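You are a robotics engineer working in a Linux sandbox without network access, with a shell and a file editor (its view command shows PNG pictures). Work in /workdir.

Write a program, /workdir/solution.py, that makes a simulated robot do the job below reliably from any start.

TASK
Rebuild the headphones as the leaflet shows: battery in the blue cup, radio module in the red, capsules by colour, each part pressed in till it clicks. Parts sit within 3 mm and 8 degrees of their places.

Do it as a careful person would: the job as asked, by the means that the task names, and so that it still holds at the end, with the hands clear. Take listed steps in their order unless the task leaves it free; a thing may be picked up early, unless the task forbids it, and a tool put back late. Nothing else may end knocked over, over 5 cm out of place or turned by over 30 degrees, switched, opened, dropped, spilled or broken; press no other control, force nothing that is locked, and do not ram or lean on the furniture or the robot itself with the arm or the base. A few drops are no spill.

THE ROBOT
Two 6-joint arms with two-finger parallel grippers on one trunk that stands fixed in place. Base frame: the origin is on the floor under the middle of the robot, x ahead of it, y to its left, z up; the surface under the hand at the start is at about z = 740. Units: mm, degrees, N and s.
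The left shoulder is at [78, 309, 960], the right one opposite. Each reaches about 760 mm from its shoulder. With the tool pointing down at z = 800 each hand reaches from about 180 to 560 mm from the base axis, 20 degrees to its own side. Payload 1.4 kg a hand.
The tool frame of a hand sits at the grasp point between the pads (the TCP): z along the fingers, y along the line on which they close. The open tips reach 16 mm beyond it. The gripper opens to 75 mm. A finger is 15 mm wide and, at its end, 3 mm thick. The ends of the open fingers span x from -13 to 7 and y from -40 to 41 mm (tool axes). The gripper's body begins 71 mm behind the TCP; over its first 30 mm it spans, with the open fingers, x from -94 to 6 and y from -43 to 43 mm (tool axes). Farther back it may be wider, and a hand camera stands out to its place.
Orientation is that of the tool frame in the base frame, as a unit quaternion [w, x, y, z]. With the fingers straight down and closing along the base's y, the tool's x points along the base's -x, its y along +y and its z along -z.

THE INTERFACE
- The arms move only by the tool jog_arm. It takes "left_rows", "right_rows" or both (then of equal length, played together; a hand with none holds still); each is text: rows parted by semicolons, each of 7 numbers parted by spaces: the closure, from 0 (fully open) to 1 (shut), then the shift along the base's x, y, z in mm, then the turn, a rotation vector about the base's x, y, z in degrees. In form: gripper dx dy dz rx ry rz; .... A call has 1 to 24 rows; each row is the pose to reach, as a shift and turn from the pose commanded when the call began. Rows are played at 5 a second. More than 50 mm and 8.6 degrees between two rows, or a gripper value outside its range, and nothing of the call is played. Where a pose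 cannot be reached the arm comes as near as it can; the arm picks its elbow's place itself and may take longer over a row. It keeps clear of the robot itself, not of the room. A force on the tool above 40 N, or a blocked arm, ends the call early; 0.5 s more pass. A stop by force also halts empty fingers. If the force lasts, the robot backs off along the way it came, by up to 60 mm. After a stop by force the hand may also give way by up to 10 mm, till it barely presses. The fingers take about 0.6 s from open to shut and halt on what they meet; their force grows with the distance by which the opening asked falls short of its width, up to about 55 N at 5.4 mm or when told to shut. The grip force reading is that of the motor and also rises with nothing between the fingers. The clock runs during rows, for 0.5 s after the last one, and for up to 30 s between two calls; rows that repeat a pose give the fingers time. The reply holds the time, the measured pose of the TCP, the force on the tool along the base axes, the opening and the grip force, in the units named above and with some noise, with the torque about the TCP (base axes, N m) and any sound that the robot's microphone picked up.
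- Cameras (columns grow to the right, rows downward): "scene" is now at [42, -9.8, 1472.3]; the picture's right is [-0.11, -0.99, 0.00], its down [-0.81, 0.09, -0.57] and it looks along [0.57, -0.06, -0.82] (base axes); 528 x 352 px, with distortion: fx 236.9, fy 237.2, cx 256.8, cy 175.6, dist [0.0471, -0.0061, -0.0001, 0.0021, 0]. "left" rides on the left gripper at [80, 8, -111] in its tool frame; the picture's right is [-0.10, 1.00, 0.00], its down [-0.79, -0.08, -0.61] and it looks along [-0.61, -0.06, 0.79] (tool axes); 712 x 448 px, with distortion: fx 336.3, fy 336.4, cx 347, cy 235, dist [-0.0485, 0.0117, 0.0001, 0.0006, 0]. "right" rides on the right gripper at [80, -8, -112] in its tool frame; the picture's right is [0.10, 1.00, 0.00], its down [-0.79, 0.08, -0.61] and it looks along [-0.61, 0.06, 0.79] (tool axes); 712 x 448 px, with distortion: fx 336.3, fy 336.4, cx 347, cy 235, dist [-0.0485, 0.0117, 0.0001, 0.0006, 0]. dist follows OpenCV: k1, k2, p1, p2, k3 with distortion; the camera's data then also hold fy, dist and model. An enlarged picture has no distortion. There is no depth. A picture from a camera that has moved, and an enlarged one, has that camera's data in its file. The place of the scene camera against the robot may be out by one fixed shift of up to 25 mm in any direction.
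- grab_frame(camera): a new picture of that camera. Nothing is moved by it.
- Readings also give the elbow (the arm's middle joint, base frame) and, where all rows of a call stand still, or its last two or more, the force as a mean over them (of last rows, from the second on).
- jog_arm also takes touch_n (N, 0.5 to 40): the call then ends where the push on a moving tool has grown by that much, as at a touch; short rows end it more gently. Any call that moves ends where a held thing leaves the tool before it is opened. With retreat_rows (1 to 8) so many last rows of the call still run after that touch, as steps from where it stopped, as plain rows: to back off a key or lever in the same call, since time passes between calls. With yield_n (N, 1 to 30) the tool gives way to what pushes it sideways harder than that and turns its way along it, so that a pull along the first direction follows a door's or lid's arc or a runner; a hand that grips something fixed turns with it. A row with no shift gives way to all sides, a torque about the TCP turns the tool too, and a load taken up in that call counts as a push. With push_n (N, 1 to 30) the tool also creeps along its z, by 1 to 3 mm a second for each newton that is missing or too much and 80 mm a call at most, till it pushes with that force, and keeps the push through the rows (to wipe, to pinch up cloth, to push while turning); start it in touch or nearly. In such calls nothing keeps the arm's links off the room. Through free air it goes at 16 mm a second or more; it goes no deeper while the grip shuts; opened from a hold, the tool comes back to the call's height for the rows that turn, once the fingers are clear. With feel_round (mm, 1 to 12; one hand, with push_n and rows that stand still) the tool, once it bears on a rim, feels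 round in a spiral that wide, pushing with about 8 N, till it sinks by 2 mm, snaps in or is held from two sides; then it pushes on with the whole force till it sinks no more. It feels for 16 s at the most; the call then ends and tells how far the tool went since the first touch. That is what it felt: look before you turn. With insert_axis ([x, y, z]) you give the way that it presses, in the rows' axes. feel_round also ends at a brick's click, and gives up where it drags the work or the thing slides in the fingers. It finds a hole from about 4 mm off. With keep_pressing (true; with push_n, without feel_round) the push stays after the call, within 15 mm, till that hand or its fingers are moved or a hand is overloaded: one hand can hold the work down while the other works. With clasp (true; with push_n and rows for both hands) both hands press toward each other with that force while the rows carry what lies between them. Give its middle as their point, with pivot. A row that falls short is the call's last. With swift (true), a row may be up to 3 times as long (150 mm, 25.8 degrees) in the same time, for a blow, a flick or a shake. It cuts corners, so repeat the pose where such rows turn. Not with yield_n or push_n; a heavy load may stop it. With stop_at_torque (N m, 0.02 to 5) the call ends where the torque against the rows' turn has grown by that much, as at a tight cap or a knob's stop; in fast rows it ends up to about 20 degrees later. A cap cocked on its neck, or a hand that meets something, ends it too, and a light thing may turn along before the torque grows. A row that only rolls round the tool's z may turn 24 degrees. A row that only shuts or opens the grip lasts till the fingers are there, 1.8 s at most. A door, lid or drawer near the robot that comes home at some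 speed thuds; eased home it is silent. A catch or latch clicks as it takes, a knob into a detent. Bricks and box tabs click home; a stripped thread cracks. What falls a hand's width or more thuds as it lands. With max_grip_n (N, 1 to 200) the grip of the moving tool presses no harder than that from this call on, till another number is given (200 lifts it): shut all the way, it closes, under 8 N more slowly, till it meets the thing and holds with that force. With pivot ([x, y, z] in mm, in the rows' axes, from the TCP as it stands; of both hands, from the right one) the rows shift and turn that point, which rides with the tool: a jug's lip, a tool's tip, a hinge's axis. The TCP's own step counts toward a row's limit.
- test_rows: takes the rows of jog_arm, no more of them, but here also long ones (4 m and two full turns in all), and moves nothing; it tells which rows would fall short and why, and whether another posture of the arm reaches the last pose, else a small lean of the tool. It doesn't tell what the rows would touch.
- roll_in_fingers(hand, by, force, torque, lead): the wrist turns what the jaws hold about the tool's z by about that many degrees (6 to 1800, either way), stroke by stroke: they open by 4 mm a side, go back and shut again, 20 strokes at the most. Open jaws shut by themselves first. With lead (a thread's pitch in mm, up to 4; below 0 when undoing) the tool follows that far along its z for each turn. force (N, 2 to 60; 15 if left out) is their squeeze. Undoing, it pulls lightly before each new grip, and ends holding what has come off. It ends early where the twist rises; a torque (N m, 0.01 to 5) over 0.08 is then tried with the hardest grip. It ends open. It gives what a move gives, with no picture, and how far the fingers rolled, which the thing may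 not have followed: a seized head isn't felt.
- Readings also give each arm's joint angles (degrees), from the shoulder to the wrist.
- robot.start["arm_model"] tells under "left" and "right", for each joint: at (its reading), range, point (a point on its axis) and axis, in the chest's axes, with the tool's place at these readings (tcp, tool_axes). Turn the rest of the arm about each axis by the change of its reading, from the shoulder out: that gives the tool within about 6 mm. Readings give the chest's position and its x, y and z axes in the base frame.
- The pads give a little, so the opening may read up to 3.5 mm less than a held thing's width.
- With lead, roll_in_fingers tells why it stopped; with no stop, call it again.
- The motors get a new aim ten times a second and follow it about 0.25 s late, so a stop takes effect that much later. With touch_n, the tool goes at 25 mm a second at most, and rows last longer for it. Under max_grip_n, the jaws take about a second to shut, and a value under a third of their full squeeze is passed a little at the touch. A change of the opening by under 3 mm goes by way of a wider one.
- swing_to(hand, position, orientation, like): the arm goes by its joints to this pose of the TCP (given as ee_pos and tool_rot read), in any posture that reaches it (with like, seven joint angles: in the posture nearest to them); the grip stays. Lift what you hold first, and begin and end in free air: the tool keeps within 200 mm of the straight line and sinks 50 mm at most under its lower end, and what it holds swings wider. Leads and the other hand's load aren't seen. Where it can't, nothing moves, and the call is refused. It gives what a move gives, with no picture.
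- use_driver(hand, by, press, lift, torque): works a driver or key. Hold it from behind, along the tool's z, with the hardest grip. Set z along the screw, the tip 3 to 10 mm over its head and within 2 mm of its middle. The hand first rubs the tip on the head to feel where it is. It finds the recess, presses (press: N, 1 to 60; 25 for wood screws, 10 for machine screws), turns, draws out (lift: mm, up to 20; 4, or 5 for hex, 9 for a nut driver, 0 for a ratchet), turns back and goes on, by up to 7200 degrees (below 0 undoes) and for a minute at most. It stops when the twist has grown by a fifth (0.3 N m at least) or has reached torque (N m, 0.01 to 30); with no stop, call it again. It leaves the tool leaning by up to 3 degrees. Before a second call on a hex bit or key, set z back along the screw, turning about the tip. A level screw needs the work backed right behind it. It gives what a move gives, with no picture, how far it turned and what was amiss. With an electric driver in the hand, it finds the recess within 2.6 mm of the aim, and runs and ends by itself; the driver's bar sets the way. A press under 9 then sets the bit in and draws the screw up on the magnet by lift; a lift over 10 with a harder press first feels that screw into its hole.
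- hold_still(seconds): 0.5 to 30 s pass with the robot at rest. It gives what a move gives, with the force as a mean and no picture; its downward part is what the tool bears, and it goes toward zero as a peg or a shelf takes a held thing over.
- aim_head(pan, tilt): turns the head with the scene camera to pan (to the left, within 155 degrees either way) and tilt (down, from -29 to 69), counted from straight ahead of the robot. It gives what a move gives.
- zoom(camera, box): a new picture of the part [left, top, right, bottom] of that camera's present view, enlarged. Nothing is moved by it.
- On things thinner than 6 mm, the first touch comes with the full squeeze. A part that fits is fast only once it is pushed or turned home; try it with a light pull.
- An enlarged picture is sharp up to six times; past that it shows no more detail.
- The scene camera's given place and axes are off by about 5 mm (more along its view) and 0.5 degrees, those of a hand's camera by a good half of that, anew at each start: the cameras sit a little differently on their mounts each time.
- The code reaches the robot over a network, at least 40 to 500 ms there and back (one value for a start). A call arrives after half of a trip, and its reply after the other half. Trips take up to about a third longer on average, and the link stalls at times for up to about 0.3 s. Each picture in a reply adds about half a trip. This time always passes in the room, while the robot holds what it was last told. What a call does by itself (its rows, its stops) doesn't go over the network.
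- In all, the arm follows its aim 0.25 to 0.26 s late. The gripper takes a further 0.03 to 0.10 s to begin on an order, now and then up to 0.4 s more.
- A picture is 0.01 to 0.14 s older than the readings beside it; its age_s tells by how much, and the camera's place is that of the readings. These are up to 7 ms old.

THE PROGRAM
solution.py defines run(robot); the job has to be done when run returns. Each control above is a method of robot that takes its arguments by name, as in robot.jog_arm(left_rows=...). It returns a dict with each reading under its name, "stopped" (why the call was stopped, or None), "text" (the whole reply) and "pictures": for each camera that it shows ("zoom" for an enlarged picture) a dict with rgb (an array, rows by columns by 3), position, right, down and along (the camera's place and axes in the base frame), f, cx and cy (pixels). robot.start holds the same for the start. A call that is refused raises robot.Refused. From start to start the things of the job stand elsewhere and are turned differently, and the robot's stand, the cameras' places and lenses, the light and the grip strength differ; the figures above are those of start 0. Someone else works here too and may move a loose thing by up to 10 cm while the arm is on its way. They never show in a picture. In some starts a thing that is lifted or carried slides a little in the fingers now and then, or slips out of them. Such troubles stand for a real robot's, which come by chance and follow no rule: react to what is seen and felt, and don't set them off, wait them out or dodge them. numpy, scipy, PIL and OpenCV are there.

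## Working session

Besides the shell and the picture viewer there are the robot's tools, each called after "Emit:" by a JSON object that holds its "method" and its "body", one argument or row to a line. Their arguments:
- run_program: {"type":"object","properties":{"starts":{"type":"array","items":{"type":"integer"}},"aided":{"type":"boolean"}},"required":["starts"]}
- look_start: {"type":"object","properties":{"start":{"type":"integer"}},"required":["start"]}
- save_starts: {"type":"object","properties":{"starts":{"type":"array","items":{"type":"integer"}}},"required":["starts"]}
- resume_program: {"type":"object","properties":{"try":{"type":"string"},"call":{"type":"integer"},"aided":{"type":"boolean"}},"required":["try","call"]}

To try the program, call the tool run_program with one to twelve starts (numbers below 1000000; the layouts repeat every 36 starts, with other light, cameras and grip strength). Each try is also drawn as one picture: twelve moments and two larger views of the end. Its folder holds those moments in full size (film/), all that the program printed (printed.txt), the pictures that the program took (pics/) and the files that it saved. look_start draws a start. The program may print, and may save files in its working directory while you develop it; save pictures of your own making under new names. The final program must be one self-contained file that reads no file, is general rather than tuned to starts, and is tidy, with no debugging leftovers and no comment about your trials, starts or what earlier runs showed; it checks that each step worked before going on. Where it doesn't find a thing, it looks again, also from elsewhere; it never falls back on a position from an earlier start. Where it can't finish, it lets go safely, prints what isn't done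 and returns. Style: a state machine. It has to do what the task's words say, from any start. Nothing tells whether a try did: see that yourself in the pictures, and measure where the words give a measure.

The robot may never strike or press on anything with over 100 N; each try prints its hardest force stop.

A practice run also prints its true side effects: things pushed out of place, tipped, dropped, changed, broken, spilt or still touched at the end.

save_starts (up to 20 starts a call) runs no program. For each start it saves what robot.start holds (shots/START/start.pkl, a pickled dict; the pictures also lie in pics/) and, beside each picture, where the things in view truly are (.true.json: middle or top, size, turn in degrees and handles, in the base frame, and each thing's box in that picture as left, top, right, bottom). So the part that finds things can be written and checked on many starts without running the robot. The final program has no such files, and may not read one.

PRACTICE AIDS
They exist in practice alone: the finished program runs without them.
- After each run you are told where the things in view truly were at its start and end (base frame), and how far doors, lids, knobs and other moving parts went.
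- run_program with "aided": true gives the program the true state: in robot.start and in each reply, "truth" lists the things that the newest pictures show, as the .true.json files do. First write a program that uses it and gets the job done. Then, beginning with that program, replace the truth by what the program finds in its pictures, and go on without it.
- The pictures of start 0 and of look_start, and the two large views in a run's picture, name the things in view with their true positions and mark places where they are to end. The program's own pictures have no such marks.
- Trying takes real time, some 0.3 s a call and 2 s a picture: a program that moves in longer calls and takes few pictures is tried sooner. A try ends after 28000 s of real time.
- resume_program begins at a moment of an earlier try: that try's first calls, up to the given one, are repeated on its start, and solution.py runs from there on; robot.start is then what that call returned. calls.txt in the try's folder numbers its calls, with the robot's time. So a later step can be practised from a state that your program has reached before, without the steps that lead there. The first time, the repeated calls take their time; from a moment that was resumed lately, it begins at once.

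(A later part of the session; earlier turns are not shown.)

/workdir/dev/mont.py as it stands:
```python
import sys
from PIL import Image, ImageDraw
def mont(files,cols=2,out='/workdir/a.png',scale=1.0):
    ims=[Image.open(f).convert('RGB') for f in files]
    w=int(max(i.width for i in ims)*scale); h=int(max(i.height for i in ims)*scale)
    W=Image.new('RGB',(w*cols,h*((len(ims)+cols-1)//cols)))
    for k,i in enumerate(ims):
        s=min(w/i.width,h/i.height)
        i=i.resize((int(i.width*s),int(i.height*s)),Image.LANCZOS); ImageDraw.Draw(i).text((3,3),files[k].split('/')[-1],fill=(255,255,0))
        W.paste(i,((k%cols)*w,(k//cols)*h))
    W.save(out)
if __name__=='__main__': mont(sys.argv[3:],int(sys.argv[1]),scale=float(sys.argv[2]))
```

```bash
cd /workdir; cat src/e_things.py
```

```text
# ---------------------------------------------------------------------------- things

@dataclass
class Grip:
    """Where the fingers meet a thing, in its frame: their tips go no lower than z."""
    x: float
    y: float
    z: float
    yaw: float
    width: float
    cost: float = 0.0

    def tool(self, pitch):
        rise = 5 * (np.cos(np.radians(pitch)) + np.sin(np.radians(abs(pitch))))
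        return tool_pose((self.x, self.y, self.z + rise), self.yaw, pitch) @ pose((0, 0, 5 - TIP))


@dataclass(eq=False)
class Kind:
    """What is known of a sort of thing.

    marks: ring-shaped patches to spot it by, as (colour, height, inner radius, outer radius,
        radius at which the surroundings begin, x)
    period: the turn after which it looks the same, 0 if it is round
    posts: (x, y, radius, top) of upright cylinders that contain it
    entry: how far it goes in from the first touch of its seat
    holes: (x, radius, lowest z) of hollows that a finger can hook into
    """
    name: str
    shape: Shape
    marks: list
    period: float
    posts: list
    grips: list
    entry: float = 0.0
    holes: list = field(default_factory=list)

    @property
    def height(self):
        return max(post[3] for post in self.posts)

    def hull(self):
        return np.vstack([lathe((radius, 0), (radius, top)) + (x, y, 0) for x, y, radius, top in self.posts])

    def turns(self):
        """The turns about its own z that change nothing."""
        return np.array([pose(turn=(0, 0, yaw)) for yaw in np.arange(0, 360, self.period or 20)])


def module_kind(name, colour, height):
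    return Kind(name, Shape(bodies=[(block(33.9, 22, height, 1.6), colour)]), [(colour, 9, 0, 16, 24, 0)], 180,
                [(x, 0, 14, 13) for x in (-8, 8)], [Grip(0, 0, 3, 0, 22), Grip(0, 0, 5.8, 90, 34, 1.5)], 5)


def capsule_kind(colour):
    shape = Shape([circle(15.5, 17, "not " + colour, 40)], [(lathe((20.8, 8.3), (20.8, 16.3), (20.1, 17)), colour)],
                  [(0, 0, 0, 19.5, 8.2, 16.4)])
    return Kind(colour + " capsule", shape, [(colour, 14, 15, 22, 26, 0)], 0, [(0, 0, 21, 17)],
                [Grip(0, 0, 10, 0, 41)], 8.2)


BATTERY = module_kind("battery", "yellow", 13.3)
RADIO = module_kind("radio module", "green", 10.9)
CAPSULES = {colour: capsule_kind(colour) for colour in ("blue", "red")}
RING = Kind("baffle ring",
            Shape([circle(37, 13.8, "light", 64), circle(29.8, 13.8, "dark")],
                  tubes=[(0, 0, 16.5, 24.2, 13.5, 15.8)]),
            [("light", 13.5, 30, 37, 40, 0)], 0, [(0, 0, 42, 16)],
            [Grip(0, y, 6, 0, 27.5) for y in (-28.3, 28.3)], 4, [(0, 16, 5)])
PAD = Kind("ear pad",
           Shape([circle(26.4, 0, "light")], [(lathe((46, 3.9), (46, 19.1), (42.9, 24.2), (38, 26)), "dark")],
                 [(0, 0, 27.5, 45, 4, 19), (0, 0, 29, 40, 0, 24.5)]),
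           [("dark", 13, 0, 45, 53, 0)], 0, [(0, 0, 46, 26)],
           [Grip(0, y, 13, 0, 20.2) for y in (-35.8, 35.8)], 2.3, [(0, 27, 10)])
SLOT = 5.7
CUSHION = Kind("cushion", Shape(bodies=[(block(72, 23, 27.1, 4.5), "brown")]), [("brown", 14, 0, 14, 41, 0)], 360,
               [(x, 0, 15, 27) for x in (-26, -9, 9, 26)], [Grip(0, 0, 9, yaw, 22.8) for yaw in (0, 180)], 24)

CUP_X = {"blue": -63.0, "red": 63.0}
BAND = np.array([(63.5, 66), (69.8, 80.6), (74.4, 93), (75.2, 105.5), (72.8, 118), (68.9, 130.6), (61, 142),
                 (48.8, 149.6), (41, 150), (34, 150), (0, 150)])
BAND_TOP = 22.0


@dataclass(eq=False)
class Step:
    """A part and its place in the frame."""
    kind: Kind
    cup: str
    z: float

    @property
    def seat(self):
        return pose((CUP_X[self.cup], 0, self.z) if self.cup else (0, BAND[-1, 1] - SLOT, self.z))


STAGES = [[Step(BATTERY, "blue", 4), Step(RADIO, "red", 4)],
          [Step(RING, cup, 22) for cup in CUP_X],
          [Step(CAPSULES[cup], cup, 29.6) for cup in CUP_X],
          [Step(PAD, cup, 35.5) for cup in CUP_X],
          [Step(CUSHION, "", 2)]]


def frame_kind(done):
    """The frame with the parts of these steps in it."""
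    kind = Kind("frame", Shape(), [], 360, [], [])
    for sign in (1, -1):
        path = np.column_stack([BAND * (sign, 1), np.full(len(BAND), BAND_TOP)])
        for start, end in zip(path, path[1:]):
            side = unit(np.cross(end - start, UP))
            kind.shape.edges += [line(start + 1.5 * way, end + 1.5 * way, way, "light", int(norm(end - start) / 4))
                                 for way in (side, -side)]
            kind.posts += [(*point[:2], 8, 26) for point in (start, (start + end) / 2)]
        kind.posts.append((63 * sign, 54, 14, 22))
        kind.grips += [Grip(75 * sign, 104, 9, yaw, 3) for yaw in (90, -90)]
    for cup, x in CUP_X.items():
        shape = Shape([circle(42, 17.1, cup, 40, UP), circle(42, 9.2, cup, 40, -UP)], tubes=[(0, 0, 37.9, 42, 0, 26)])
        stack = [step for step in done if step.cup == cup and step.kind.period == 0]
        if stack:
            top, z = stack[-1].kind, stack[-1].z
            for step in stack:
                shape += step.kind.shape.moved(0, 0, step.z)
        else:
            top, z = Kind("cup", shape, [("light", 26, 37, 43, 46, 0)], 0, [(0, 0, 42, 26)],
                          [Grip(0, y, 15, 0, 4) for y in (-40, 40)], holes=[(0, 37, 19)]), 0
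            shape += Shape([circle(42, 26, "light"), circle(38, 26, "dark"), circle(37.4, 4, cup)])
        kind.shape += shape.moved(x, 0, 0)
        kind.marks += [(colour, height + z, *radii, x) for colour, height, *radii, _ in top.marks]
        kind.posts += [(x, 0, radius, height + step.z) for step in stack for _, _, radius, height in step.kind.posts]
        kind.posts.append((x, 0, 42, 26))
        kind.holes += [(x, radius, floor + z) for _, radius, floor in top.holes]
        for grip in top.grips:
            for turn in top.turns():
                spot = apply(turn, (grip.x, grip.y, 0)) + (x, 0, 0)
                if abs(spot[0] - x) > 28 or spot[1] < 20:
                    kind.grips.append(Grip(*spot[:2], grip.z + z, yaw_of(turn), grip.width, 4.0 if stack else 0.0))
    return kind


class Thing:
    """A thing in the room. Its pose is an anchor and a correction that the filter keeps.

    sighting: its pose in the camera, by the latest picture of it alone
    """

    def __init__(self, kind, belief):
        self.kind, self.belief = kind, belief
        self.slots = belief.add(np.zeros(6))
        self.anchor, self.sighting = flat(500, 0), None
        self.found = self.seen_before = self.oriented = False

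    @property
    def pose(self):
        return nudged(self.anchor, self.belief.mean[self.slots])

    def put(self, placed, spreads):
        self.anchor, self.found, self.seen_before = placed, True, True
        self.belief.loosen(self.slots, spreads, keep=0)

    def posts(self, placed=None):
        """Its posts in the room, here or at each of a stack of poses."""
        posts = np.array(self.kind.posts, float)
        tops = apply(self.pose if placed is None else placed, posts[:, [0, 1, 3]])
        return np.insert(tops, 2, posts[:, 2], axis=-1)


def level(placed):
    return flat(*placed[:2, 3], yaw_of(placed))


ON_TABLE = np.array([40, 40, 0.05, 0.05, 0.05, 40])
ON_SEAT = np.array([2.0, 2.0, 1.5, 2.0, 2.0, 2.0])
MODEL_ERROR = np.diag([0.15] * 3 + [0.15] * 3) ** 2


class World:
    """The things of the job, and the ways of finding them in pictures."""

    def __init__(self, belief):
        self.belief = belief
        self.done = []
        self.frame = Thing(frame_kind([]), belief)
        self.parts = [Thing(step.kind, belief) for stage in STAGES for step in stage]
        self.random = np.random.default_rng(0)
        self.ground = np.zeros((0, 2))

    def things(self):
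        return [thing for thing in [self.frame] + self.parts if thing.found]

    def obstacles(self, *but):
        return np.vstack([thing.posts() for thing in self.things() if thing not in but] + [np.zeros((0, 4))])

    def mark_ground(self):
        """Whatever lies between the things as they stand now is table."""
        rims = [apply(thing.pose, thing.kind.hull())[:, :2] for thing in self.things()]
        self.ground = hull_of(np.vstack(rims + [self.ground]))

    def join(self, step, part):
        self.done.append(step)
        self.parts.remove(part)
        self.frame.kind = frame_kind(self.done)

    def part_from(self, step):
        """Takes a step back: its part lies loose on its seat."""
        self.done.remove(step)
        self.frame.kind = frame_kind(self.done)
        self.parts.append(Thing(step.kind, self.belief))
        self.parts[-1].put(self.frame.pose @ step.seat, ON_SEAT)

    def expect(self, eye, thing):
        """The thing's pose in the camera, and which errors it depends on in what way."""
        camera, gradient = eye.camera()
        placed = thing.pose
        gradient = in_axes(placed) @ np.hstack([-carried(placed[:3, 3] - camera[:3, 3]) @ gradient, np.eye(6)])
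        return inverse(camera) @ placed, np.concatenate([eye.slots, thing.slots]), gradient

    def surprise(self, eye, thing, fit):
        """The squared distance of the fit from what was expected, in standard deviations."""
        expected, slots, gradient = self.expect(eye, thing)
        miss = twist(inverse(expected) @ fit.pose)
        spread = self.belief.spread(slots, gradient) + MODEL_ERROR
        return miss @ np.linalg.solve(np.eye(6) + fit.information @ spread, fit.information @ miss)

    def learn(self, eye, thing, fit):
        expected, slots, gradient = self.expect(eye, thing)
        pull = fit.information @ twist(inverse(expected) @ fit.pose) + fit.pull
        damping = np.linalg.inv(np.eye(6) + fit.information @ MODEL_ERROR)
        self.belief.update(slots, gradient, damping @ fit.information, damping @ pull)
        thing.sighting = fit.pose

    def confirm(self, eye, shot, thing, share=0.55):
        """Looks for the thing where it is expected, and learns from it if it is there."""
        expected, slots, gradient = self.expect(eye, thing)
        spread = self.belief.spread(slots, gradient) + 4 * MODEL_ERROR
        if not thing.kind.period:
            spread[5], spread[:, 5], spread[5, 5] = 0, 0, 0.01
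        doubt = np.sqrt(np.diag(spread))
        starts = [expected]
        if doubt[2] > 2 or (doubt[5] > 1.5 and thing.kind.period):
            starts += [expected @ pose(step[:3], step[3:])
                       for step in self.random.multivariate_normal(np.zeros(6), spread, 12) * (0, 0, 1, 1, 1, 1)]
        fit = shot.best_fit(thing.kind.shape, starts, np.clip(3 * max(doubt[:2]), 3, 45), expected, spread)
        if not fit.good(share) or self.surprise(eye, thing, fit) > 30:
            return False
        self.learn(eye, thing, fit)
        return True

    def search(self, eye, shot, thing, middle, reach):
        """Looks for the thing anywhere on the table within reach of middle."""
        kind, (camera, gradient) = thing.kind, eye.camera()
        others = [other.pose[:2, 3] for other in self.things() if other is not thing and other is not self.frame]
        if self.frame.found and thing is not self.frame:
            others += [apply(self.frame.pose, (x, 0, 0))[:2] for x in CUP_X.values()]
        old = yaw_of(thing.pose)
        yaws = old + np.arange(-kind.period / 2, kind.period / 2, 4 if thing is self.frame else 12) if kind.period else [old]
        drift = self.belief.spread(eye.slots, carried(thing.pose[:3, 3] - camera[:3, 3]) @ gradient)
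        spread = np.diag(np.diag(drift) + ON_TABLE ** 2) + 4 * MODEL_ERROR
        starts = []
        for *mark, x in kind.marks:
            spots = [spot for spot in shot.spots(camera, mark, middle, reach)
                     if all(norm(spot - other) > 25 for other in others)]
            starts += [inverse(camera) @ flat(*spot, yaw) @ pose((-x, 0, 0))
                       for spot in spots[:3 if thing is self.frame else 10] for yaw in yaws]
        if not starts:
            return False
        fit = shot.best_fit(kind.shape, starts, 7.5 if thing is self.frame else 16.5, None, spread)
        if fit.good(0.55):
            thing.put(level(camera @ fit.pose), ON_TABLE)
            thing.oriented = False
            self.learn(eye, thing, fit)
        return fit.good(0.55)

    def look(self, eye, shot, thing, reach=130):
        """Finds the thing where it was, or near there."""
        thing.found = self.confirm(eye, shot, thing) or self.search(eye, shot, thing, thing.pose[:2, 3], reach)
        return thing.found

    def glance(self, eye, shot, *but):
        """Learns from the other things that happen to be in view."""
        for thing in self.things():
            if thing not in but and shot.shows(self.expect(eye, thing)[0]):
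                self.confirm(eye, shot, thing, 0.7)

    def survey(self, eye, shot):
        """Finds every thing anew."""
        things = [self.frame] + self.parts
        for thing in things:
            thing.found = thing.seen_before and self.confirm(eye, shot, thing)
        for thing in things:
            if not thing.found and thing.seen_before:
                self.search(eye, shot, thing, thing.pose[:2, 3], 140)
        for thing in things:
            if not thing.found:
                self.search(eye, shot, thing, self.frame.pose[:2, 3], 430)

    def orient(self, eye, shot, cushion):
        """Tells the cushion's sides apart by the dark slot in the end that faces the camera."""
        placed, view = self.expect(eye, cushion)[0], shot.views[-1]
        end = 36 * np.sign(inverse(placed)[0, 3])
        patch = np.array(list(product([end], (SLOT - 0.8, SLOT, SLOT + 0.8), range(6, 17, 2))))
        sides = view.project(apply(placed, np.array([patch, patch * (1, -1, 1)]).reshape(-1, 3))).reshape(2, -1, 2)
        light = view.sample(np.array(["light", "light"]), sides).mean(1)
        cushion.oriented = abs(light[0] - light[1]) > 0.04
        if light[0] > light[1]:
            cushion.anchor = cushion.anchor @ pose(turn=(0, 0, 180))
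```

```bash
cd /workdir; cat src/f_plan.py; cat dev/devjob.py dev/devlog.py dev/brief.py dev/tr.sh dev/ed.py dev/load.py
```

```text
# ---------------------------------------------------------------------------- planning

PITCHES = (-24, -12, 0, 10, 19, 26, 32)
PLAY = 18.0
HOVER = 45.0
HAND_CAMERA = [(x, y, z) for x, z in ((72, -96), (98, -116)) for y in (-20, 20)] + [(40, 0, -105)]
HAND_BODY = np.array([(x, y, -74) for x in (-92, -45, 4) for y in (-50, 0, 50)] + HAND_CAMERA, float)
HAND_ENVELOPE = np.array([(x, y, -45) for x in (-92, 4) for y in (-70, 70)] + HAND_CAMERA, float)
TRUNK_FRONT, TRUNK_TOP = 146.0, 862.0
DETOUR = 14.0


def room(points, posts):
    """The least distance of a set of points from the posts, for each set of a stack."""
    if not len(posts):
        return np.full(points.shape[:-2], 99.0)
    aside = norm(points[..., None, :2] - posts[:, :2]) - posts[:, 2]
    return np.maximum(aside, points[..., None, 2] - posts[:, 3]).min((-1, -2))


def spacing(posts, others):
    """The least gap, seen from above, between posts (or each set of a stack) and other posts."""
    if not len(others):
        return np.full(posts.shape[:-2], 99.0)
    return (norm(posts[..., None, :2] - others[:, :2]) - posts[..., None, 2] - others[:, 2]).min((-1, -2))


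def reach_costs(side, tools):
    """How hard each tool pose is to reach, infinite where the joints or the trunk forbid it."""
    envelope = apply(tools, HAND_ENVELOPE)
    clearance = np.maximum(envelope[..., 0] - TRUNK_FRONT, envelope[..., 2] - TRUNK_TOP).min(-1)
    return Posture(side, tools).strain() + np.where(clearance > 0, np.clip(6 - clearance / 5, 0, None), np.inf)


def hand_costs(side, tools, opening=None, loose=None, posts=None):
    """How awkward each tool pose is. The fingers keep off the loose posts, the rest off all posts."""
    costs = np.maximum(reach_costs(side, tools), Posture(side, raised(tools, HOVER)).strain())
    if posts is not None:
        able = np.isfinite(costs)
        body = apply(tools[able], HAND_BODY)
        fingers = apply(tools[able], np.vstack(finger_bodies(opening)[:4]))
        least = np.min([room(fingers, loose) + 7, room(body, posts), body[..., 2].min(-1) - TABLE - 12], 0)
        costs[able] += np.where(least > 6, (np.clip(20 - least, 0, None) / 6) ** 2, np.inf)
    return costs


class Holds:
    """All the ways of holding a kind of thing: tools[turn, hold], in the thing's frame."""

    def __init__(self, kind):
        ways = list(product(kind.grips, PITCHES))
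        self.grips, self.turns = [grip for grip, _ in ways], kind.turns()
        self.tools = self.turns[:, None] @ np.array([grip.tool(pitch) for grip, pitch in ways])
        self.own = np.array([grip.cost + (pitch / 17) ** 2 + 3 * (pitch < 0) for grip, pitch in ways])
        self.opening = max(grip.width for grip in self.grips) + PLAY

    def costs(self, places, loose=None, posts=None):
        """costs[..., side, turn, hold] at a place or at each of a stack."""
        tools = places[..., None, None, :, :] @ self.tools
        return np.stack([hand_costs(side, tools, self.opening, loose, posts) for side in SIDES], -3)

    def transfer(self, sources, goals):
        """The least cost of a transfer, from the costs at both ends. Detours count in steps of DETOUR."""
        goals = goals.min(-2)
        direct = (sources.min(-2) + goals + self.own).min((-1, -2))
        return np.where(np.isfinite(direct), np.minimum(direct, DETOUR - 4),
                        np.where(np.isfinite(goals.min((-1, -2))), DETOUR, 2 * DETOUR))


@dataclass
class Move:
    """One hand's handling of a thing.

    hold: the tool's pose in the thing's frame
    goal: where the thing goes; in the frame's frame if it is the seat of a step
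    """
    side: str
    thing: Thing
    width: float
    hold: np.ndarray
    goal: np.ndarray = None
    step: Step = None


def between(start, end, count=8):
    """Poses of a thing on its way over the table."""
    return np.array([nudged(start, gap(start, end) * share) for share in np.linspace(0, 1, count)])


class Planner:
    def __init__(self, world):
        self.world = world
        self.failures = {side: [] for side in SIDES}

    def penalties(self, side, tools):
        """Tool poses like one that has failed cost more, and are barred after a second failure."""
        count = np.zeros(tools.shape[:-2])
        for failed in self.failures[side]:
            alike = (tools[..., :3, :3] * failed[:3, :3]).sum((-1, -2)) > 1 + 2 * np.cos(np.radians(25))
            count += alike & (norm(tools[..., :3, 3] - failed[:3, 3]) < 25)
        return np.where(count < 2, 4 * count, np.inf)

    def costs_at(self, holds, thing, place):
        """The costs of the holds with the thing at this place, given what stands around."""
        loose = self.world.obstacles(thing)
        posts = np.vstack([loose, thing.posts(place)])
        if place[2, 3] > TABLE + 1:
            loose = loose[norm(loose[:, :2] - place[:2, 3]) > 56]
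        return holds.costs(place, loose, posts) + [self.penalties(side, place @ holds.tools) for side in SIDES]

    def transfer(self, thing, goal, step=None):
        """The best way of taking a part to a goal with one grip, or None."""
        holds = Holds(thing.kind)
        place = self.world.frame.pose @ goal if step else goal
        source, target = self.costs_at(holds, thing, thing.pose), self.costs_at(holds, thing, place)
        total = source.min(1) + target.min(1) + holds.own
        side, hold = np.unravel_index(total.argmin(), total.shape)
        if np.isfinite(total[side, hold]):
            first, last = source[side, :, hold].argmin(), target[side, :, hold].argmin()
            return Move(list(SIDES)[side], thing, holds.grips[hold].width, holds.tools[first, hold],
                        goal @ holds.turns[last] @ inverse(holds.turns[first]), step)

    def outlook(self, steps, frames):
        """For each pose of the frame, the cost of each step and the part that suits the first."""
        costs, chosen = [], []
        for kind in dict.fromkeys(step.kind for step in steps):
            holds, own = Holds(kind), [step for step in steps if step.kind is kind]
            parts = [part for part in self.world.parts if part.kind is kind and part.found]
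            seats = [holds.costs(frames @ step.seat) for step in own]
            table = np.array([[holds.transfer(holds.costs(part.pose), seat) for seat in seats] for part in parts])
            if len(parts) == 0:
                costs += [np.zeros(len(frames))] * len(own)
            elif len(parts) == len(own) == 2:
                crossed = table[0, 1] + table[1, 0] < table[0, 0] + table[1, 1]
                costs += [np.where(crossed, table[1 - i, i], table[i, i]) for i in range(2)]
                chosen.append(parts[int(crossed[0])])
            else:
                costs += list(table[0])
                chosen.append(parts[0])
        return np.array(costs), chosen[0]

    def free_places(self, thing, places, margin):
        """Those of the places where the thing stands on known ground, clear of the others."""
        posts = thing.posts(places)
        grounded = (depth_in(self.world.ground, posts[..., :2]) - posts[..., 2]).min(-1) > -5
        return places[grounded & (spacing(posts, self.world.obstacles(thing)) > margin)]

    def spare_places(self, part):
        """Places on the table for a part, and how crowded each is."""
        world = self.world
        low, high = world.ground.min(0), world.ground.max(0)
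        places = np.array([flat(*spot) for spot in world.random.uniform((*low, -180), (*high, 180), (600, 3))])
        places = self.free_places(part, places, 25)
        return places, np.clip(70 - spacing(part.posts(places), world.obstacles(part)), 0, None) / 15

    def lay_aside(self, move):
        """A move that sets the held part down, where it came from if that was on the table."""
        goal = level(move.thing.pose)
        places, crowding = self.spare_places(move.thing)
        if len(places) and spacing(move.thing.posts(goal), self.world.obstacles(move.thing)) < 5:
            costs = hand_costs(move.side, places @ move.hold) + crowding + norm(places[:, :3, 3] - goal[:3, 3]) / 100
            goal = places[costs.argmin()]
        return Move(move.side, move.thing, move.width, move.hold, goal)

    def relay(self, part, step):
        """A transfer of the part to a place from which it can be taken to its seat, or None."""
        world, holds = self.world, Holds(part.kind)
        places, crowding = self.spare_places(part)
        if len(places):
            there = holds.costs(places)
            legs = np.array([holds.transfer(self.costs_at(holds, part, part.pose), there),
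                             holds.transfer(self.costs_at(holds, part, world.frame.pose @ step.seat), there)])
            total = np.where(legs.max(0) < DETOUR, legs.sum(0) + crowding, np.inf)
            for best in np.argsort(total)[:8]:
                move = np.isfinite(total[best]) and self.transfer(part, places[best])
                if move:
                    return move

    def shift_frame(self, steps):
        """A move of the frame that helps the first of the steps and most of the others, or None."""
        world, frame = self.world, self.world.frame
        start, middle = frame.pose, pose((0, 56, 0))
        shifts = world.random.uniform((-260, -200, 0, 0, 0, -130), (60, 200, 0, 0, 0, 130), (6000, 6))
        shifts *= world.random.uniform(0.2, 1, (6000, 1))
        places = np.array([nudged(start @ middle, shift) @ inverse(middle) for shift in shifts])
        places = self.free_places(frame, places, 12)[:900]
        paths = np.array([between(start @ middle, place @ middle) @ inverse(middle) for place in places])
        paths = paths[spacing(frame.posts(paths[:, 1:]), world.obstacles(frame)).min(1) > 5][:400]
        costs = self.outlook(steps, np.array([start, *paths[:, -1]]))[0]
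        helps = costs[0, 1:] <= costs[0, 0] - 4 if costs[0, 0] > DETOUR else costs[0, 1:] < DETOUR
        scores = np.where(helps, 2 * costs[0, 1:] + 0.5 * costs[1:, 1:].sum(0), np.inf)
        holds, options = Holds(frame.kind), []
        source = self.costs_at(holds, frame, start)
        for index in np.argsort(scores)[:60]:
            if np.isfinite(scores[index]):
                path = paths[index]
                total = (source + holds.costs(path).max(0) + self.costs_at(holds, frame, path[-1]) + holds.own)[:, 0]
                side, hold = np.unravel_index(total.argmin(), total.shape)
                effort = norm(gap(start, path[-1])[:3]) / 150 + total.min() / 2
                options.append((scores[index] + effort, Move(list(SIDES)[side], frame, holds.grips[hold].width,
                                                             holds.tools[0, hold], path[-1])))
        score, move = min(options, key=lambda option: option[0], default=(np.inf, None))
        return move if np.isfinite(score) else None

    def pull(self, thing):
        """A way of hooking the shut fingers into a thing that is too far to grip, and drawing it in."""
        world, options = self.world, []
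        others, holds = world.obstacles(thing), Holds(thing.kind)
        for (x, radius, floor), side in product(thing.kind.holes, SIDES):
            hole = apply(thing.pose, (x, 0, floor))
            outward = unit((hole - shoulder(side)) * (1, 1, 0))
            bearing = np.degrees(np.arctan2(outward[1], outward[0]))
            ways = list(product((20, 30, 38, 45, 50), (0, 45, -45, 90, -90)))
            tools = np.array([pose(hole + (27 - radius) * outward + 3 * UP, (0, 0, bearing)) @ pose(turn=(0, -lean, 0))
                              @ tool_pose((0, 0, TIP), spin) for lean, spin in ways])
            for veer, length in product((0, 25, -25, 50, -50), (50, 80, 110, 140)):
                shift = pose(-length * apply(pose(turn=(0, 0, veer)), outward))
                path = between(thing.pose, shift @ thing.pose)
                costs = sum(hand_costs(side, where @ tools, 0, others, others) for where in (np.eye(4), shift))
                costs += self.penalties(side, tools) + np.array([(lean / 20) ** 2 for lean, _ in ways]) + abs(veer) / 25 + length / 100
                then = min((holds.costs(path[-1]) + holds.own).min(), 20)
                crowding = np.clip(20 - spacing(thing.posts(path[2:]), others).min(), 0, None) / 2
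                options.append((costs.min() + 2 * then + crowding,
                                Move(side, thing, 0, inverse(thing.pose) @ tools[costs.argmin()], path[-1])))
        score, move = min(options, key=lambda option: option[0], default=(np.inf, None))
        return move if np.isfinite(score) else None

    def can_grip(self, thing):
        return np.isfinite(self.costs_at(Holds(thing.kind), thing, thing.pose).min())

    def next_move(self, steps):
        """The next move towards the first of the steps: the step itself if it can be done."""
        step, frame = steps[0], self.world.frame
        costs, part = self.outlook(steps, frame.pose[None])
        if not self.can_grip(part):
            return self.pull(part)
        move = self.transfer(part, step.seat, step)
        if not move and (costs[1:-1] < DETOUR).all():
            move = self.relay(part, step)
        return move or self.shift_frame(steps) or self.relay(part, step) or self.pull(frame)
"""dev-only runner: logs states and compares with truth"""
import sys; sys.path.insert(0,'/workdir/dev')
import load, devlog, pickle, time, traceback
from load import *
from sv import KEY,origin
def tr(L,name): return [t for t in L.truth if KEY[name] in t['name'] or (name=='frame' and t['name'].endswith('headphones'))]
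def main(robot,stop=lambda job,state:False,hook=None):
    L=devlog.install(vars(load),robot); job=Job(L); L.job=job
    sh=Job.see_held
    def see_held(self,shot,*a):
        old=self.held; cov=list(shot.covers); ok=sh(self,shot,*a); f=shot.last
        L.p('    held',ok,'share %.2f n %d'%(f.share,f.count),'change',gap(old,self.held).round(1),'vs nominal',gap(inverse(self.move.hold),self.held).round(1))
        c=shot.covers; shot.covers=cov; L.draw(shot,self.move.thing.kind.shape,f.pose,(255,0,255)); shot.covers=c
        L.recs.append((L.n,'held '+self.move.thing.kind.name,f.pose,cov,f.share))
        return ok
    Job.see_held=see_held
    mm=Arm.measure_mount
    def measure_mount(self,shot):
        ok=mm(self,shot); L.p('    mount',ok,gap(self.given_mount,self.mount).round(2)); return ok
    Arm.measure_mount=measure_mount
    pl=Arm.play; job.pressing=False
    def play(self,*a,**k):
        r=pl(self,*a,**k)
        if job.pressing: L.p('        rest',gap(self.tool,job.target).round(1),'lag',gap(self.aim,self.read)[:3].round(1))
        return r
    Arm.play=play
    pd=Job.press_down
    def press_down(self):
        job.pressing=True; pd(self); job.pressing=False
    Job.press_down=press_down
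    if hook: hook(L,job)
    state=job.set_up; t0=time.time()
    try:
        while state and not stop(job,state):
            m=job.move
            L.p('STATE',state.__name__,'real %.0f'%(time.time()-t0),*((m.side,m.thing.kind.name,m.width,'pitch %.0f'%(np.degrees(np.arccos(-m.hold[2,2]))*(1 if m.hold[2,0]<=1e-6 else -1)),m.step and m.step.cup,'' if m.step else gap(m.thing.pose,m.goal).round()) if state.__name__=='approach' else ()))
            name=state.__name__; state=state()
            if name in('inspect',):
                L.p('    CLICKED',job.clicked(),'off',job.off.round(1))
                F=[t for t in L.truth if 'frame' in t['name'] or t['name'].endswith('headphones')]
                for t in L.truth:
                    if F and (KEY[job.move.thing.kind.name] in t['name'] or t is F[0]) and any(k in t['name'] for k in list(KEY.values())+['headphones']) and norm(np.subtract(t['centre'],F[0]['centre']))<125:
                        L.p('    TRUTH',t['name'],t['centre'],t.get('yaw'),t.get('tilt'),t.get('foot_top_z'),apply(inverse(origin(F[0])),t['centre']).round(1))
    except Exception:
        L.p(traceback.format_exc()); print(traceback.format_exc()[-600:])
    pickle.dump(L.recs,open('recs.pkl','wb'))
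    L.p('END real %.0f cpu %.0f'%(time.time()-t0,time.process_time()-L.t0))
"""dev-only: logs calls, overlays and truth; never part of the final program"""
import pickle,time,os,json
import numpy as np, cv2
class Log:
    def __init__(s,robot,G):
        s._r=robot; s.start=robot.start; s.Refused=robot.Refused; s.n=0; s.f=open('log.txt','w'); s.truth=robot.start.get('truth',[]); s.G=G; s.clock=0; s.recs=[]; s.t0=time.process_time()
        os.makedirs('ov',exist_ok=True)
    def p(s,*a): print(*a,file=s.f,flush=True)
    def __getattr__(s,name):
        fn=getattr(s._r,name)
        def call(**k):
            s.n+=1; r=fn(**k)
            if r.get('pictures'): s.truth=r.get('truth',s.truth)
            if name=='jog_arm':
                h='left' if 'left_rows' in k else 'right'; rows=k[h+'_rows'].split(';'); s.clock=r['clock']
                extra=[l for l in r['text'].split('\n') if not l.startswith(('left','right','clock','chest','head','truth'))]
                s.p('  #%d t%.0f %s n%d [%s]'%(s.n,r['clock'],h[0],len(rows),' '.join('%.2f'%float(x) if i==0 else '%.1f'%float(x) for i,x in enumerate(rows[-1].split()))),{a:b for a,b in k.items() if 'rows' not in a} or '',r[h+'_ee_pos'],'F',r[h+'_wrist_force'],'o',r[h+'_opening'],r['stopped'] or '',extra or '')
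            elif name not in('zoom','hold_still'): s.p('  #%d'%s.n,name,*k.values())
            return r
        return call
def install(G,robot):
    L=Log(robot,G); Shot=G['Shot']; World=G['World']; twist=G['twist']; inverse=G['inverse']
    def draw(shot,shape,T,col):
        if len(shot.views)>2: return
        if not hasattr(shot,'im'): shot.im=np.clip(shot.views[0].rgb,0,255).astype(np.uint8)[...,::-1].copy(); shot.n=L.n
        for view,P,px,n,c,s in Shot(shot.views[:1],shot.covers).edges(shape,T):
            for u in px: cv2.circle(shot.im,tuple(np.round(u*8).astype(int)),6,col,-1,cv2.LINE_AA,3)
        cv2.imwrite('ov/%04d.jpg'%shot.n,shot.im,[1,88])
    L.draw=draw
    bf=Shot.best_fit
    def best_fit(self,shape,*a):
        f=bf(self,shape,*a); self.last=f; return f
    Shot.best_fit=best_fit
    cf=World.confirm
    def confirm(self,eye,shot,thing,*a):
        e=self.expect(eye,thing)[0]; old=self.surprise; sur=[-1]
        def sp(*b): sur[0]=old(*b); return sur[0]
        self.surprise=sp; ok=cf(self,eye,shot,thing,*a); del self.surprise; f=shot.last
        if not a or sur[0]>12: L.p('    confirm',thing.kind.name,ok,'share %.2f n %d chi %.0f'%(f.share,f.count,sur[0]),twist(inverse(e)@f.pose).round(1),'at',thing.pose[:3,3].round(1),'%.1f'%G['yaw_of'](thing.pose))
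        L.recs.append((L.n,thing.kind.name+(str(len(self.done)) if thing is self.frame else ''),f.pose,list(shot.covers),f.share))
        draw(shot,thing.kind.shape,f.pose,(0,255,0) if ok else (0,0,255)); return ok
    World.confirm=confirm
    se=World.search
    def search(self,eye,shot,thing,*a):
        t=time.process_time(); ok=se(self,eye,shot,thing,*a)
        L.p('    search',thing.kind.name,ok,'at',thing.pose[:3,3].round(1),'%.1f'%G['yaw_of'](thing.pose),'cpu %.1f'%(time.process_time()-t))
        if ok: draw(shot,thing.kind.shape,self.expect(eye,thing)[0],(255,255,0))
        return ok
    World.search=search
    return L
import sys,re,glob
def brief(d):
    o=[]; ins=0; txt=open(d+'/log.txt').read().split('\n'); on=False
    for l in txt:
        s=l.strip()
        m=re.match(r'STATE approach real \d+ (\w)\w+ (.*) ([\d.]+) pitch (-?\d+) (\w*)(.*)',s)
        if m: o.append('\n  %s %s%s%s'%(m[2][:9],m[1],m[4],re.sub(' +',' ',m[6]))); on=True; continue
        if not on and 'Error' not in s: continue
        m=re.match(r'STATE (\w+)',s)
        if m and m[1] not in('grasp','lift','review','carry','align','plan','inspect'): o.append(m[1]+':' if m[1]=='insert' else m[1].upper()); ins=0
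        if s.startswith('#'):
            n=s.split()[0]; ins+=1
            if ' n18 ' in s and o[-1].startswith(('insert','o')): o.append('o')
            h=re.search(r"heard: ([^']*)",s)
            if h: o.append(h[1])
            st=re.search(r' o [\d.]+ ([a-zA-Z][^\[]*)',s)
            if st: o.append('%s STOP(%s)'%(n,st[1][:50]))
        if s.startswith('held'):
            c=[float(x) for x in re.search(r'change \[(.*?)\]',s)[1].split()]; sh=float(s.split()[3])
            if 'False' in s or sh<.7 or abs(c[2])>1.2 or abs(c[4])>2: o.append('%s held(%s %.2f %s)'%(n,s.split()[1][0],sh,c))
        if s.startswith('search'): o.append('%s search(%s %s)'%(n,s.split()[1][:5],'T' if 'True' in s else 'F'))
        if s.startswith(('NOTE','END','File')) or 'Error' in s: o.append(s[:140])
        if s.startswith('CLICKED'):
            c=[float(x) for x in re.search(r'\[(.*?)\]',s)[1].split()]
            if max(map(abs,c[:3]))>1.3 or max(map(abs,c[3:]))>3 or not any(c): o.append('off%s'%c)
        if 'out of reach' in s: o.append(n+'SHORT')
        if 'CLICKED False' in s: o.append('NOCLICK')
    t=' '.join(o); t=re.sub(r'\n  (\S+( \S+)? [lr]-?\d+) +insert: snap(?= *(\n|FIN|END))',r' [\1]',t)
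    print(d.split('/')[-1],re.sub(' +',' ',t))
for a in sys.argv[1:]:
    for d in sorted(glob.glob(f'/workdir/runs/{a}*')): brief(d)
#!/bin/bash
# compact trace: tr.sh dir from-call to-call
awk -v a=$2 -v b=$3 '/^  #/{n=substr($1,2)+0} n>=a&&n<=b' /workdir/runs/$1/log.txt | sed -E 's/ t[0-9]+ / /; s/F \[[^]]*\] o//; s/ +/ /g; s/real [0-9]+//' | awk '/^ rest/{printf " |%s",$0; next}{printf "\n%s",$0}' | cut -c1-${4:-170}; echo
def sub(f,a,b,n=1):
    f='/workdir/'+f; s=open(f).read(); assert a in s,(f,a); open(f,'w').write(s.replace(a,b,n))
def span(f,a,b,new):
    f='/workdir/'+f; s=open(f).read(); i=s.index(a); j=s.index(b,i+1) if b else len(s); open(f,'w').write(s[:i]+new+s[j:])
A,B,C,D,E,F,G=['src/'+n+'.py' for n in 'a_head b_shapes c_vision d_arm e_things f_plan g_job'.split()]
import glob as _g
exec(compile(''.join(open(_f).read() for _f in sorted(_g.glob('/workdir/src/[a-z]_*.py'))),'/workdir/dev/_all.py','exec'))
np.set_printoptions(precision=2,suppress=True,linewidth=200)
```

View /workdir/start0/pics/000_scene.png

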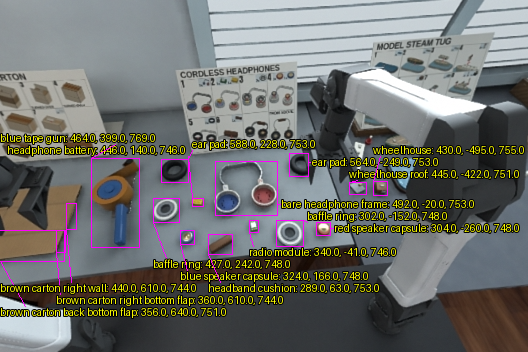

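```bash
cd /workdir; python3 dev/brief.py 020 | cut -c1-700; ls runs | tail -15
```

```text
020_start13 
 battery l26 #34 search(batte T) 
 battery l26 insert: o o o o insert: o o o o #103 search(frame T) PUT_BACK SET_DOWN File "/workdir/dev/devjob.py", line 37, in main File "/workdir/dev/_all.py", line 1477, in plan File "/workdir/dev/_all.py", line 1322, in next_move File "/workdir/dev/_all.py", line 1270, in shift_frame IndexError: too many indices for array: array is 1-dimensional, but 2 were indexed END real 217 cpu 10
020_start14 
 battery r0 #26 search(batte T) [battery r0] [radio mod r0] [baffle ri l0] [baffle ri r0] [blue caps l0] [red capsu r0] 
 ear pad l0 insert: snap off[-1.4, -0.1, 0.3, 0.6, 0.2, 0.6] 
 ear pad r0 #229 held(T 0.49 [-0.0, 0.0, -0.0, -0.0, -0.0, 0.0]) insert: snap FIND_SLOT 
 cushion r0 [ 17. -173. -0. 0. -0. -157.] SET_DOWN APPROACH insert: snap FINISH END real 490 cpu 13
020_start18 
 frame r32 [-71. 44. 0. -0. 0. 43.] DRAG [battery r19] 
 radio mod r32 #66 held(T 0.67 [-0.0, 0.0, -0.0, 0.0, 0.0, -0.0]) #69 held(T 0.61 [0.1, -0.0, 0.0, 0.0, -0.0, -0.1]) insert: snap 
 baffle ri l0 #94 held(T 1.00 [-2.3, 1.0, -1.9, 0.6, -0.6, -1.0]) insert: insert: insert: PUT_BACK SET_DOWN [baffle ri l0] [baffle ri r26] [blue caps l0] [red capsu r32] 
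 ear pad l-30 [-65. 124. 0. 0. 0. 0.] DRAG [ear pad l19] 
 ear pad r30 [-140. -11. 0. 0. 0. 0.] DRAG [ear pad r32] FIND_SLOT 
 cushion r10 [ -50. -51. 0. 0. -0. -158.] SET_DOWN APPROACH insert: snap FINISH END real 584 cpu 18
020_start19  [battery r0] [radio mod r0] [baffle ri l26] [baffle ri r0] 
 blue caps r26 insert: o o snap [red capsu r19] [ear pad l32] 
 ear pad r50 [-140. -8. 0. 0. 0. 0.] 
 ear pad r-50 [-123. -67. 0. 0. 0. 0.] 
 ear pad r-50 [-140. -8. 0. 0. 0. 0.] 
 ear pad r50 [-123. -67. 0. 0. 0. 0.] #244 search(ear T) HUNT HUNT HUNT HUNT HUNT HUNT HUNT HUNT HUNT HUNT HUNT HUNT GIVE_UP END real 381 cpu 15
020_start2  [battery r0] [radio mod r0] [baffle ri l0] [baffle ri r0] [blue caps r10] [red capsu r0] [ear pad l0] [ear pad r0] FIND_SLOT APPROACH #234 search(frame F) PUT_BACK SET_DOWN #244 search(cushi T) HUNT #247 search(frame T) FIND_SLOT FIND_SLOT FIND_SLOT FIND_SLOT FIND_SLOT FIND_SLOT FIND_SLOT FIND_SLOT FIND_SLOT FIND_SLOT FIND_SLOT FIND_SLOT FIND_SLOT GIVE_UP END real 536 cpu 19
020_start3  [battery r19] 
 frame r10 [-119. 22. 0. 0. -0. -64.] DRAG [radio mod r10] [baffle ri l0] 
 baffle ri r0 insert: o o o o snap 
 blue caps l0 insert: o snap [red capsu r0] 
 ear pad l32 #244 held(T 0.68 [0.0, 0.0, -0.0, -0.0, 0.0, -0.0]) insert: snap off[0.0, 0.0, 0.0, 0.0, 0.0, 0.0] 
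 ear pad r30 [-137. -27. 0. 0. 0. 0.] DRAG 
 ear pad r0 #280 held(T 0.79 [-1.9, 0.5, -1.3, -0.3, 2.1, 0.0]) #282 held(T 0.69 [0.1, 0.1, 0.0, -0.0, -0.0, 0.0]) #290 held(T 0.66 [0.0, 0.0, 0.0, -0.0, -0.0, 0.0]) insert: snap FIND_SLOT 
 cushion r0 [ -2. -37. -0. 0. 0. -136.] SET_DOWN APPROACH insert: snap FINISH END real 546 cpu 16
020_start4 
 battery l0 insert: o o o o insert: o o o o insert: snap [radio mod r0] [baffle ri l0] [baffle ri r0] [blue caps l0] [red capsu r0] 
 ear pad l0 #257 held(T 0.62 [0.0, 0.0, -0.0, -0.0, -0.0, -0.0]) insert: o o snap [ear pad r0] FIND_SLOT 
 frame l10 [-5. 29. 0. -0. 0. 57.] DRAG APPROACH insert: snap FINISH END real 576 cpu 16
020_start8 
 battery l19 insert: o o o o insert: o o o o insert: o o o o PUT_BACK SET_DOWN [battery l19] [radio mod r19] [baffle ri l0] [baffle ri r0] 
 blue caps l19 insert: snap off[-1.0, -0.1, 1.8, -0.4, 0.9, 0.0] 
 red capsu r19 insert: snap off[-0.9, -0.1, 1.6, -0.4, 0.8, -0.2] 
 ear pad l30 [-136. 31. 0. 0. 0. 0.] DRAG [ear pad l10] 
 ear pad r38 [-139. -18. 0. 0. 0. 0.] 
 ear pad r-38 [-139. -18. 0. 0. 0. 0.] #351 search(ear F) HUNT #352 STOP(stopped in row 1 (right hand): the force on the to) #353 search(ear F) #353 search(ear F) SCAN #359 search(ear F) #361 search(ear T) 
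 ear pad r38 [-139. -18. 0. 0. 0. 0.] DRAG [ear pad r0] FIND_SLOT 
 frame l19 [ -3. 92. 0. -0. 0. 105.] DRAG APPROACH insert: snap FINISH END real 731 cpu 19
018_start5
019_start0
019_start5
020_start13
020_start14
020_start18
020_start19
020_start2
020_start3
020_start4
020_start8
021_start13
021_start4
021_start8
022_start8
```

```bash
cd /workdir; dev/tr.sh 020_start2 205 248 200; ls runs/020_start2 runs/020_start2/ov | tail -40
```

```text
 #205 r n1 [1.00 -0.2 -0.6 -3.6 0.1 0.1 0.2] [388.7, -207.8, 815.7] 20.1 
 #206 r n1 [1.00 0.1 -0.2 -1.9 0.1 0.2 -0.1] [388.6, -207.0, 813.0] 20.1 
STATE align 
 #207 grab_frame right
 held True share 0.72 n 54 change [ 0. 0. -0. -0. -0. -0.] vs nominal [-2.1 0.5 0.7 -0.2 -0.4 0.6]
 confirm frame True share 0.76 n 116 chi 1 [ 0.4 0.4 0.2 -0.1 -0. -0.1] at [ 420.6 -122.5 740. ] -88.0
STATE insert 
 #208 r n1 [1.00 0.3 -0.4 -2.0 0.0 0.0 0.0] [388.2, -207.8, 811.0] 20.1  | rest [ 0.8 -0.4 -5.1 0.1 0.2 -0.3] lag [-0.5 0.4 5.2]
 #209 r n1 [1.00 0.5 -0.3 -2.0 0.0 0.0 0.0] [389.2, -208.0, 808.0] 20.1  | rest [-0.2 -0.3 -2.1 0.1 0.3 -0.4] lag [-0. 0.5 4.2]
 #210 r n1 [1.00 -0.1 -0.2 -2.0 0.0 0.0 0.0] [389.4, -207.9, 806.8] 20.1  | rest [-0.4 -0.3 -0.9 0.1 0.3 -0.4] lag [0.3 0.7 5. ]
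 #211 r n1 [1.00 -0.2 -0.2 -2.0 0.0 0.0 0.0] [389.4, -208.0, 806.0] 20.1  | rest [-0.4 -0.3 -0.2 0.1 0.3 -0.4] lag [0.5 0.8 6.2]
 #212 r n1 [1.00 0.0 0.0 -2.1 0.0 0.0 0.0] [390.0, -208.4, 804.5] 20.1 ['heard: snap'] | rest [-1. 0.1 1.3 0.1 0.4 -0.5] lag [1.1 0.4 6.7]
 #213 r n3 [0.49 0.0 0.0 0.0 0.0 0.0 0.0] [389.9, -208.3, 804.6] 38.2 
 #214 r n6 [0.49 1.2 0.5 52.0 -0.1 -0.6 0.0] [388.7, -208.0, 849.8] 38.2 
STATE inspect 
 #215 grab_frame right
 confirm ear pad True share 0.65 n 60 chi 0 [ 0.8 0.4 -0.7 0.2 -0.4 0. ] at [ 423.4 -185. 774.8] 12.1
 confirm frame True share 0.66 n 131 chi 0 [-0.8 -0.3 0.2 -0.1 -0. -0. ] at [ 420.3 -121.9 740. ] -88.1
 CLICKED True off [ 1. -0.4 -0.9 0.2 -0.5 0. ]
 TRUTH bare headphone frame [470.0, -118.0, 753.0] -88.0 0 [740.0, 766.0] [-0. 56. 13.]
 TRUTH ear pad [412.0, -57.0, 788.0] -96.0 0 [775.0, 801.0] [-63. 0.2 48. ]
 TRUTH ear pad [417.0, -183.0, 788.0] 176.0 0 [775.0, 801.0] [63.1 0.8 48. ]
STATE plan 
STATE find_slot 
 #216 r n24 [0.49 -141.8 -304.3 93.2 1.5 -0.6 2.6] [250.0, -512.2, 946.0] 38.2 
 #217 r n2 [0.49 0.0 0.0 0.0 0.0 0.0 0.0] [250.0, -512.2, 946.0] 38.2 
 #218 l n24 [0.00 80.8 -400.6 -85.0 -8.4 -4.8 -141.8] [326.4, 110.5, 862.9] 75.1 
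 #219 l n5 [0.00 -11.5 -18.7 -6.2 -0.2 0.2 -6.5] [313.8, 91.7, 858.8] 75.1 
 #220 grab_frame left
 confirm cushion True share 0.97 n 70 chi 1 [-0.7 0.6 -0.3 0.1 -0.1 -0.1] at [305.8 30.2 740. ] 75.8
STATE plan 
STATE approach  right cushion 22.8 pitch 26 
 #222 l n24 [0.00 -38.8 395.8 83.0 8.7 2.6 135.5] [277.3, 486.4, 939.9] 75.1 
 #223 l n6 [0.00 -29.6 23.9 2.7 -0.0 0.7 12.9] [246.4, 510.7, 943.2] 75.1 
 #224 r n24 [0.46 50.1 533.5 -88.3 10.5 -30.4 118.3] [299.6, 21.0, 858.6] 41.2 
 #225 r n4 [0.46 0.0 -0.0 -48.4 -0.0 0.0 -0.0] [298.9, 21.2, 812.7] 41.2 
 #226 grab_frame right
 confirm cushion True share 0.83 n 60 chi 3 [ 1.2 -0.1 -0.7 -0. -0.2 -0.1] at [305.7 30.2 740. ] -104.2
 #227 r n4 [0.46 -0.3 0.5 -26.0 -0.2 0.3 0.0] [299.0, 22.1, 786.5] 41.2 
 #228 grab_frame right
 confirm cushion True share 0.90 n 65 chi 0 [ 0. -0.2 -0.1 0. -0. -0. ] at [305.7 30.2 740. ] -104.3
STATE grasp 
 #229 r n6 [0.46 0.0 -0.1 -22.7 0.5 -0.1 0.1] [299.6, 22.3, 763.3] 41.2 
 #230 r n3 [1.00 0.0 0.0 0.0 0.0 0.0 0.0] [299.1, 22.4, 762.6] 22.3 
STATE lift 
 #231 r n4 [1.00 0.7 0.7 18.7 -0.1 0.1 0.1] [297.6, 20.4, 775.4] 22.3 
 #232 grab_frame right
 held True share 0.93 n 39 change [-0.4 0.2 -0. 0.1 0.4 0.1] vs nominal [ 0.1 0.2 -1.4 0.1 0.4 0.1]
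STATE carry 
 #233 r n20 [1.00 257.6 -144.3 58.3 1.5 0.6 15.9] [556.7, -124.3, 839.6] 22.3 
STATE align 
 #234 grab_frame right
 held True share 0.90 n 38 change [-0. -0. -0. -0. 0.1 -0.1] vs nominal [ 0. 0.1 -1.4 0. 0.4 0.1]
 confirm frame False share 0.08 n 19 chi -1 [ 2.4 -2.3 0.3 0.1 0.1 -0.2] at [ 420.2 -121.9 740. ] -88.1
 search frame False at [ 420.2 -121.9 740. ] -88.1 cpu 2.7
STATE put_back 
STATE carry 
 #235 r n19 [1.00 -256.6 145.8 -34.8 -0.5 -0.7 -16.0] [301.5, 21.7, 801.3] 22.3 
STATE set_down 
 #236 r n6 [1.00 -2.7 0.8 -30.6 -0.1 0.1 -0.3] [302.2, 27.4, 783.0] 22.3 
 #237 r n6 [1.00 -3.3 -4.8 -22.5 -1.4 0.6 0.1] [303.2, 30.3, 781.6] 22.3 
 #238 r n5 [1.00 -3.1 -5.5 -14.9 -1.2 0.5 0.1] [310.0, 40.5, 780.2] 22.2 
 #239 r n6 [1.00 -7.7 -12.5 -14.0 -2.7 1.2 0.0] [310.5, 41.6, 778.9] 22.2 
 #240 r n6 [1.00 -7.9 -13.2 -13.2 -3.2 1.5 0.1] [310.3, 41.4, 774.6] 22.2 
 #241 r n8 [1.00 0.0 0.0 56.5 0.0 0.0 0.0] [299.4, 24.9, 784.5] 22.2 
 #242 r n3 [0.46 0.0 0.0 0.0 0.0 0.0 0.0] [284.6, 3.2, 775.0] 41.3 
 #243 r n7 [0.46 8.2 16.3 57.6 3.9 -1.4 -0.3] [283.8, 2.5, 820.9] 41.3 
STATE review 
 #244 grab_frame right
 confirm cushion False share 0.24 n 15 chi -1 [ 5.7 16.1 -0.1 0. -0. -2.6] at [317.8 50.7 740. ] -104.4
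 search cushion True at [314.4 2.3 740. ] -116.1 cpu 0.5
STATE plan 
STATE hunt 
 #245 r n24 [0.46 -36.2 -514.8 122.6 -11.0 25.0 -118.4] [249.3, -508.8, 943.9] 41.3 
 #246 r n4 [0.46 0.0 0.0 0.0 0.0 0.0 -0.0] [249.0, -508.9, 943.8] 41.3 
 #247 grab_frame scene
 confirm frame False share 0.00 n 2 chi -1 [-0.1 0. 0. -0. -0. -0. ] at [ 420.2 -121.9 740. ] -88.1
 confirm cushion True share 0.67 n 48 chi 7 [-2.6 0.2 0. -0. -0.1 0.2] at [315.6 4.5 740. ] -115.9
 search frame True at [304.2 -76.8 740. ] -22.8 cpu 3.2
STATE plan 
STATE find_slot 

0127.jpg
0129.jpg
0142.jpg
0144.jpg
0146.jpg
0150.jpg
0152.jpg
0155.jpg
0166.jpg
0171.jpg
0173.jpg
0177.jpg
0179.jpg
0183.jpg
0191.jpg
0195.jpg
0197.jpg
0201.jpg
0203.jpg
0207.jpg
0215.jpg
0221.jpg
0226.jpg
0228.jpg
0232.jpg
0234.jpg
0244.jpg
0255.jpg
0258.jpg
0261.jpg
0264.jpg
0267.jpg
0270.jpg
0273.jpg
0276.jpg
0279.jpg
0282.jpg
0285.jpg
0288.jpg
0291.jpg
```

```bash
cd /workdir; python3 dev/mont.py 3 0.62 runs/020_start2/ov/{0215,0221,0226,0232,0234,0244}.jpg; cat runs/020_start2/calls.txt | sed -n 214,236p | cut -c1-200
```

```text
214 395.7 s jog_arm
215 396.1 s grab_frame
216 402.4 s jog_arm
217 403.7 s jog_arm
218 409.6 s jog_arm
219 411.6 s jog_arm
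220 412.1 s grab_frame
221 412.7 s zoom
222 418.7 s jog_arm
223 420.9 s jog_arm
224 426.7 s jog_arm
225 428.4 s jog_arm
226 428.8 s grab_frame
227 430.9 s jog_arm
228 431.3 s grab_frame
229 433.7 s jog_arm
230 435.9 s jog_arm
231 437.7 s jog_arm
232 438.2 s grab_frame
233 443.4 s jog_arm
234 443.8 s grab_frame
235 451.6 s jog_arm
236 453.8 s jog_arm
```

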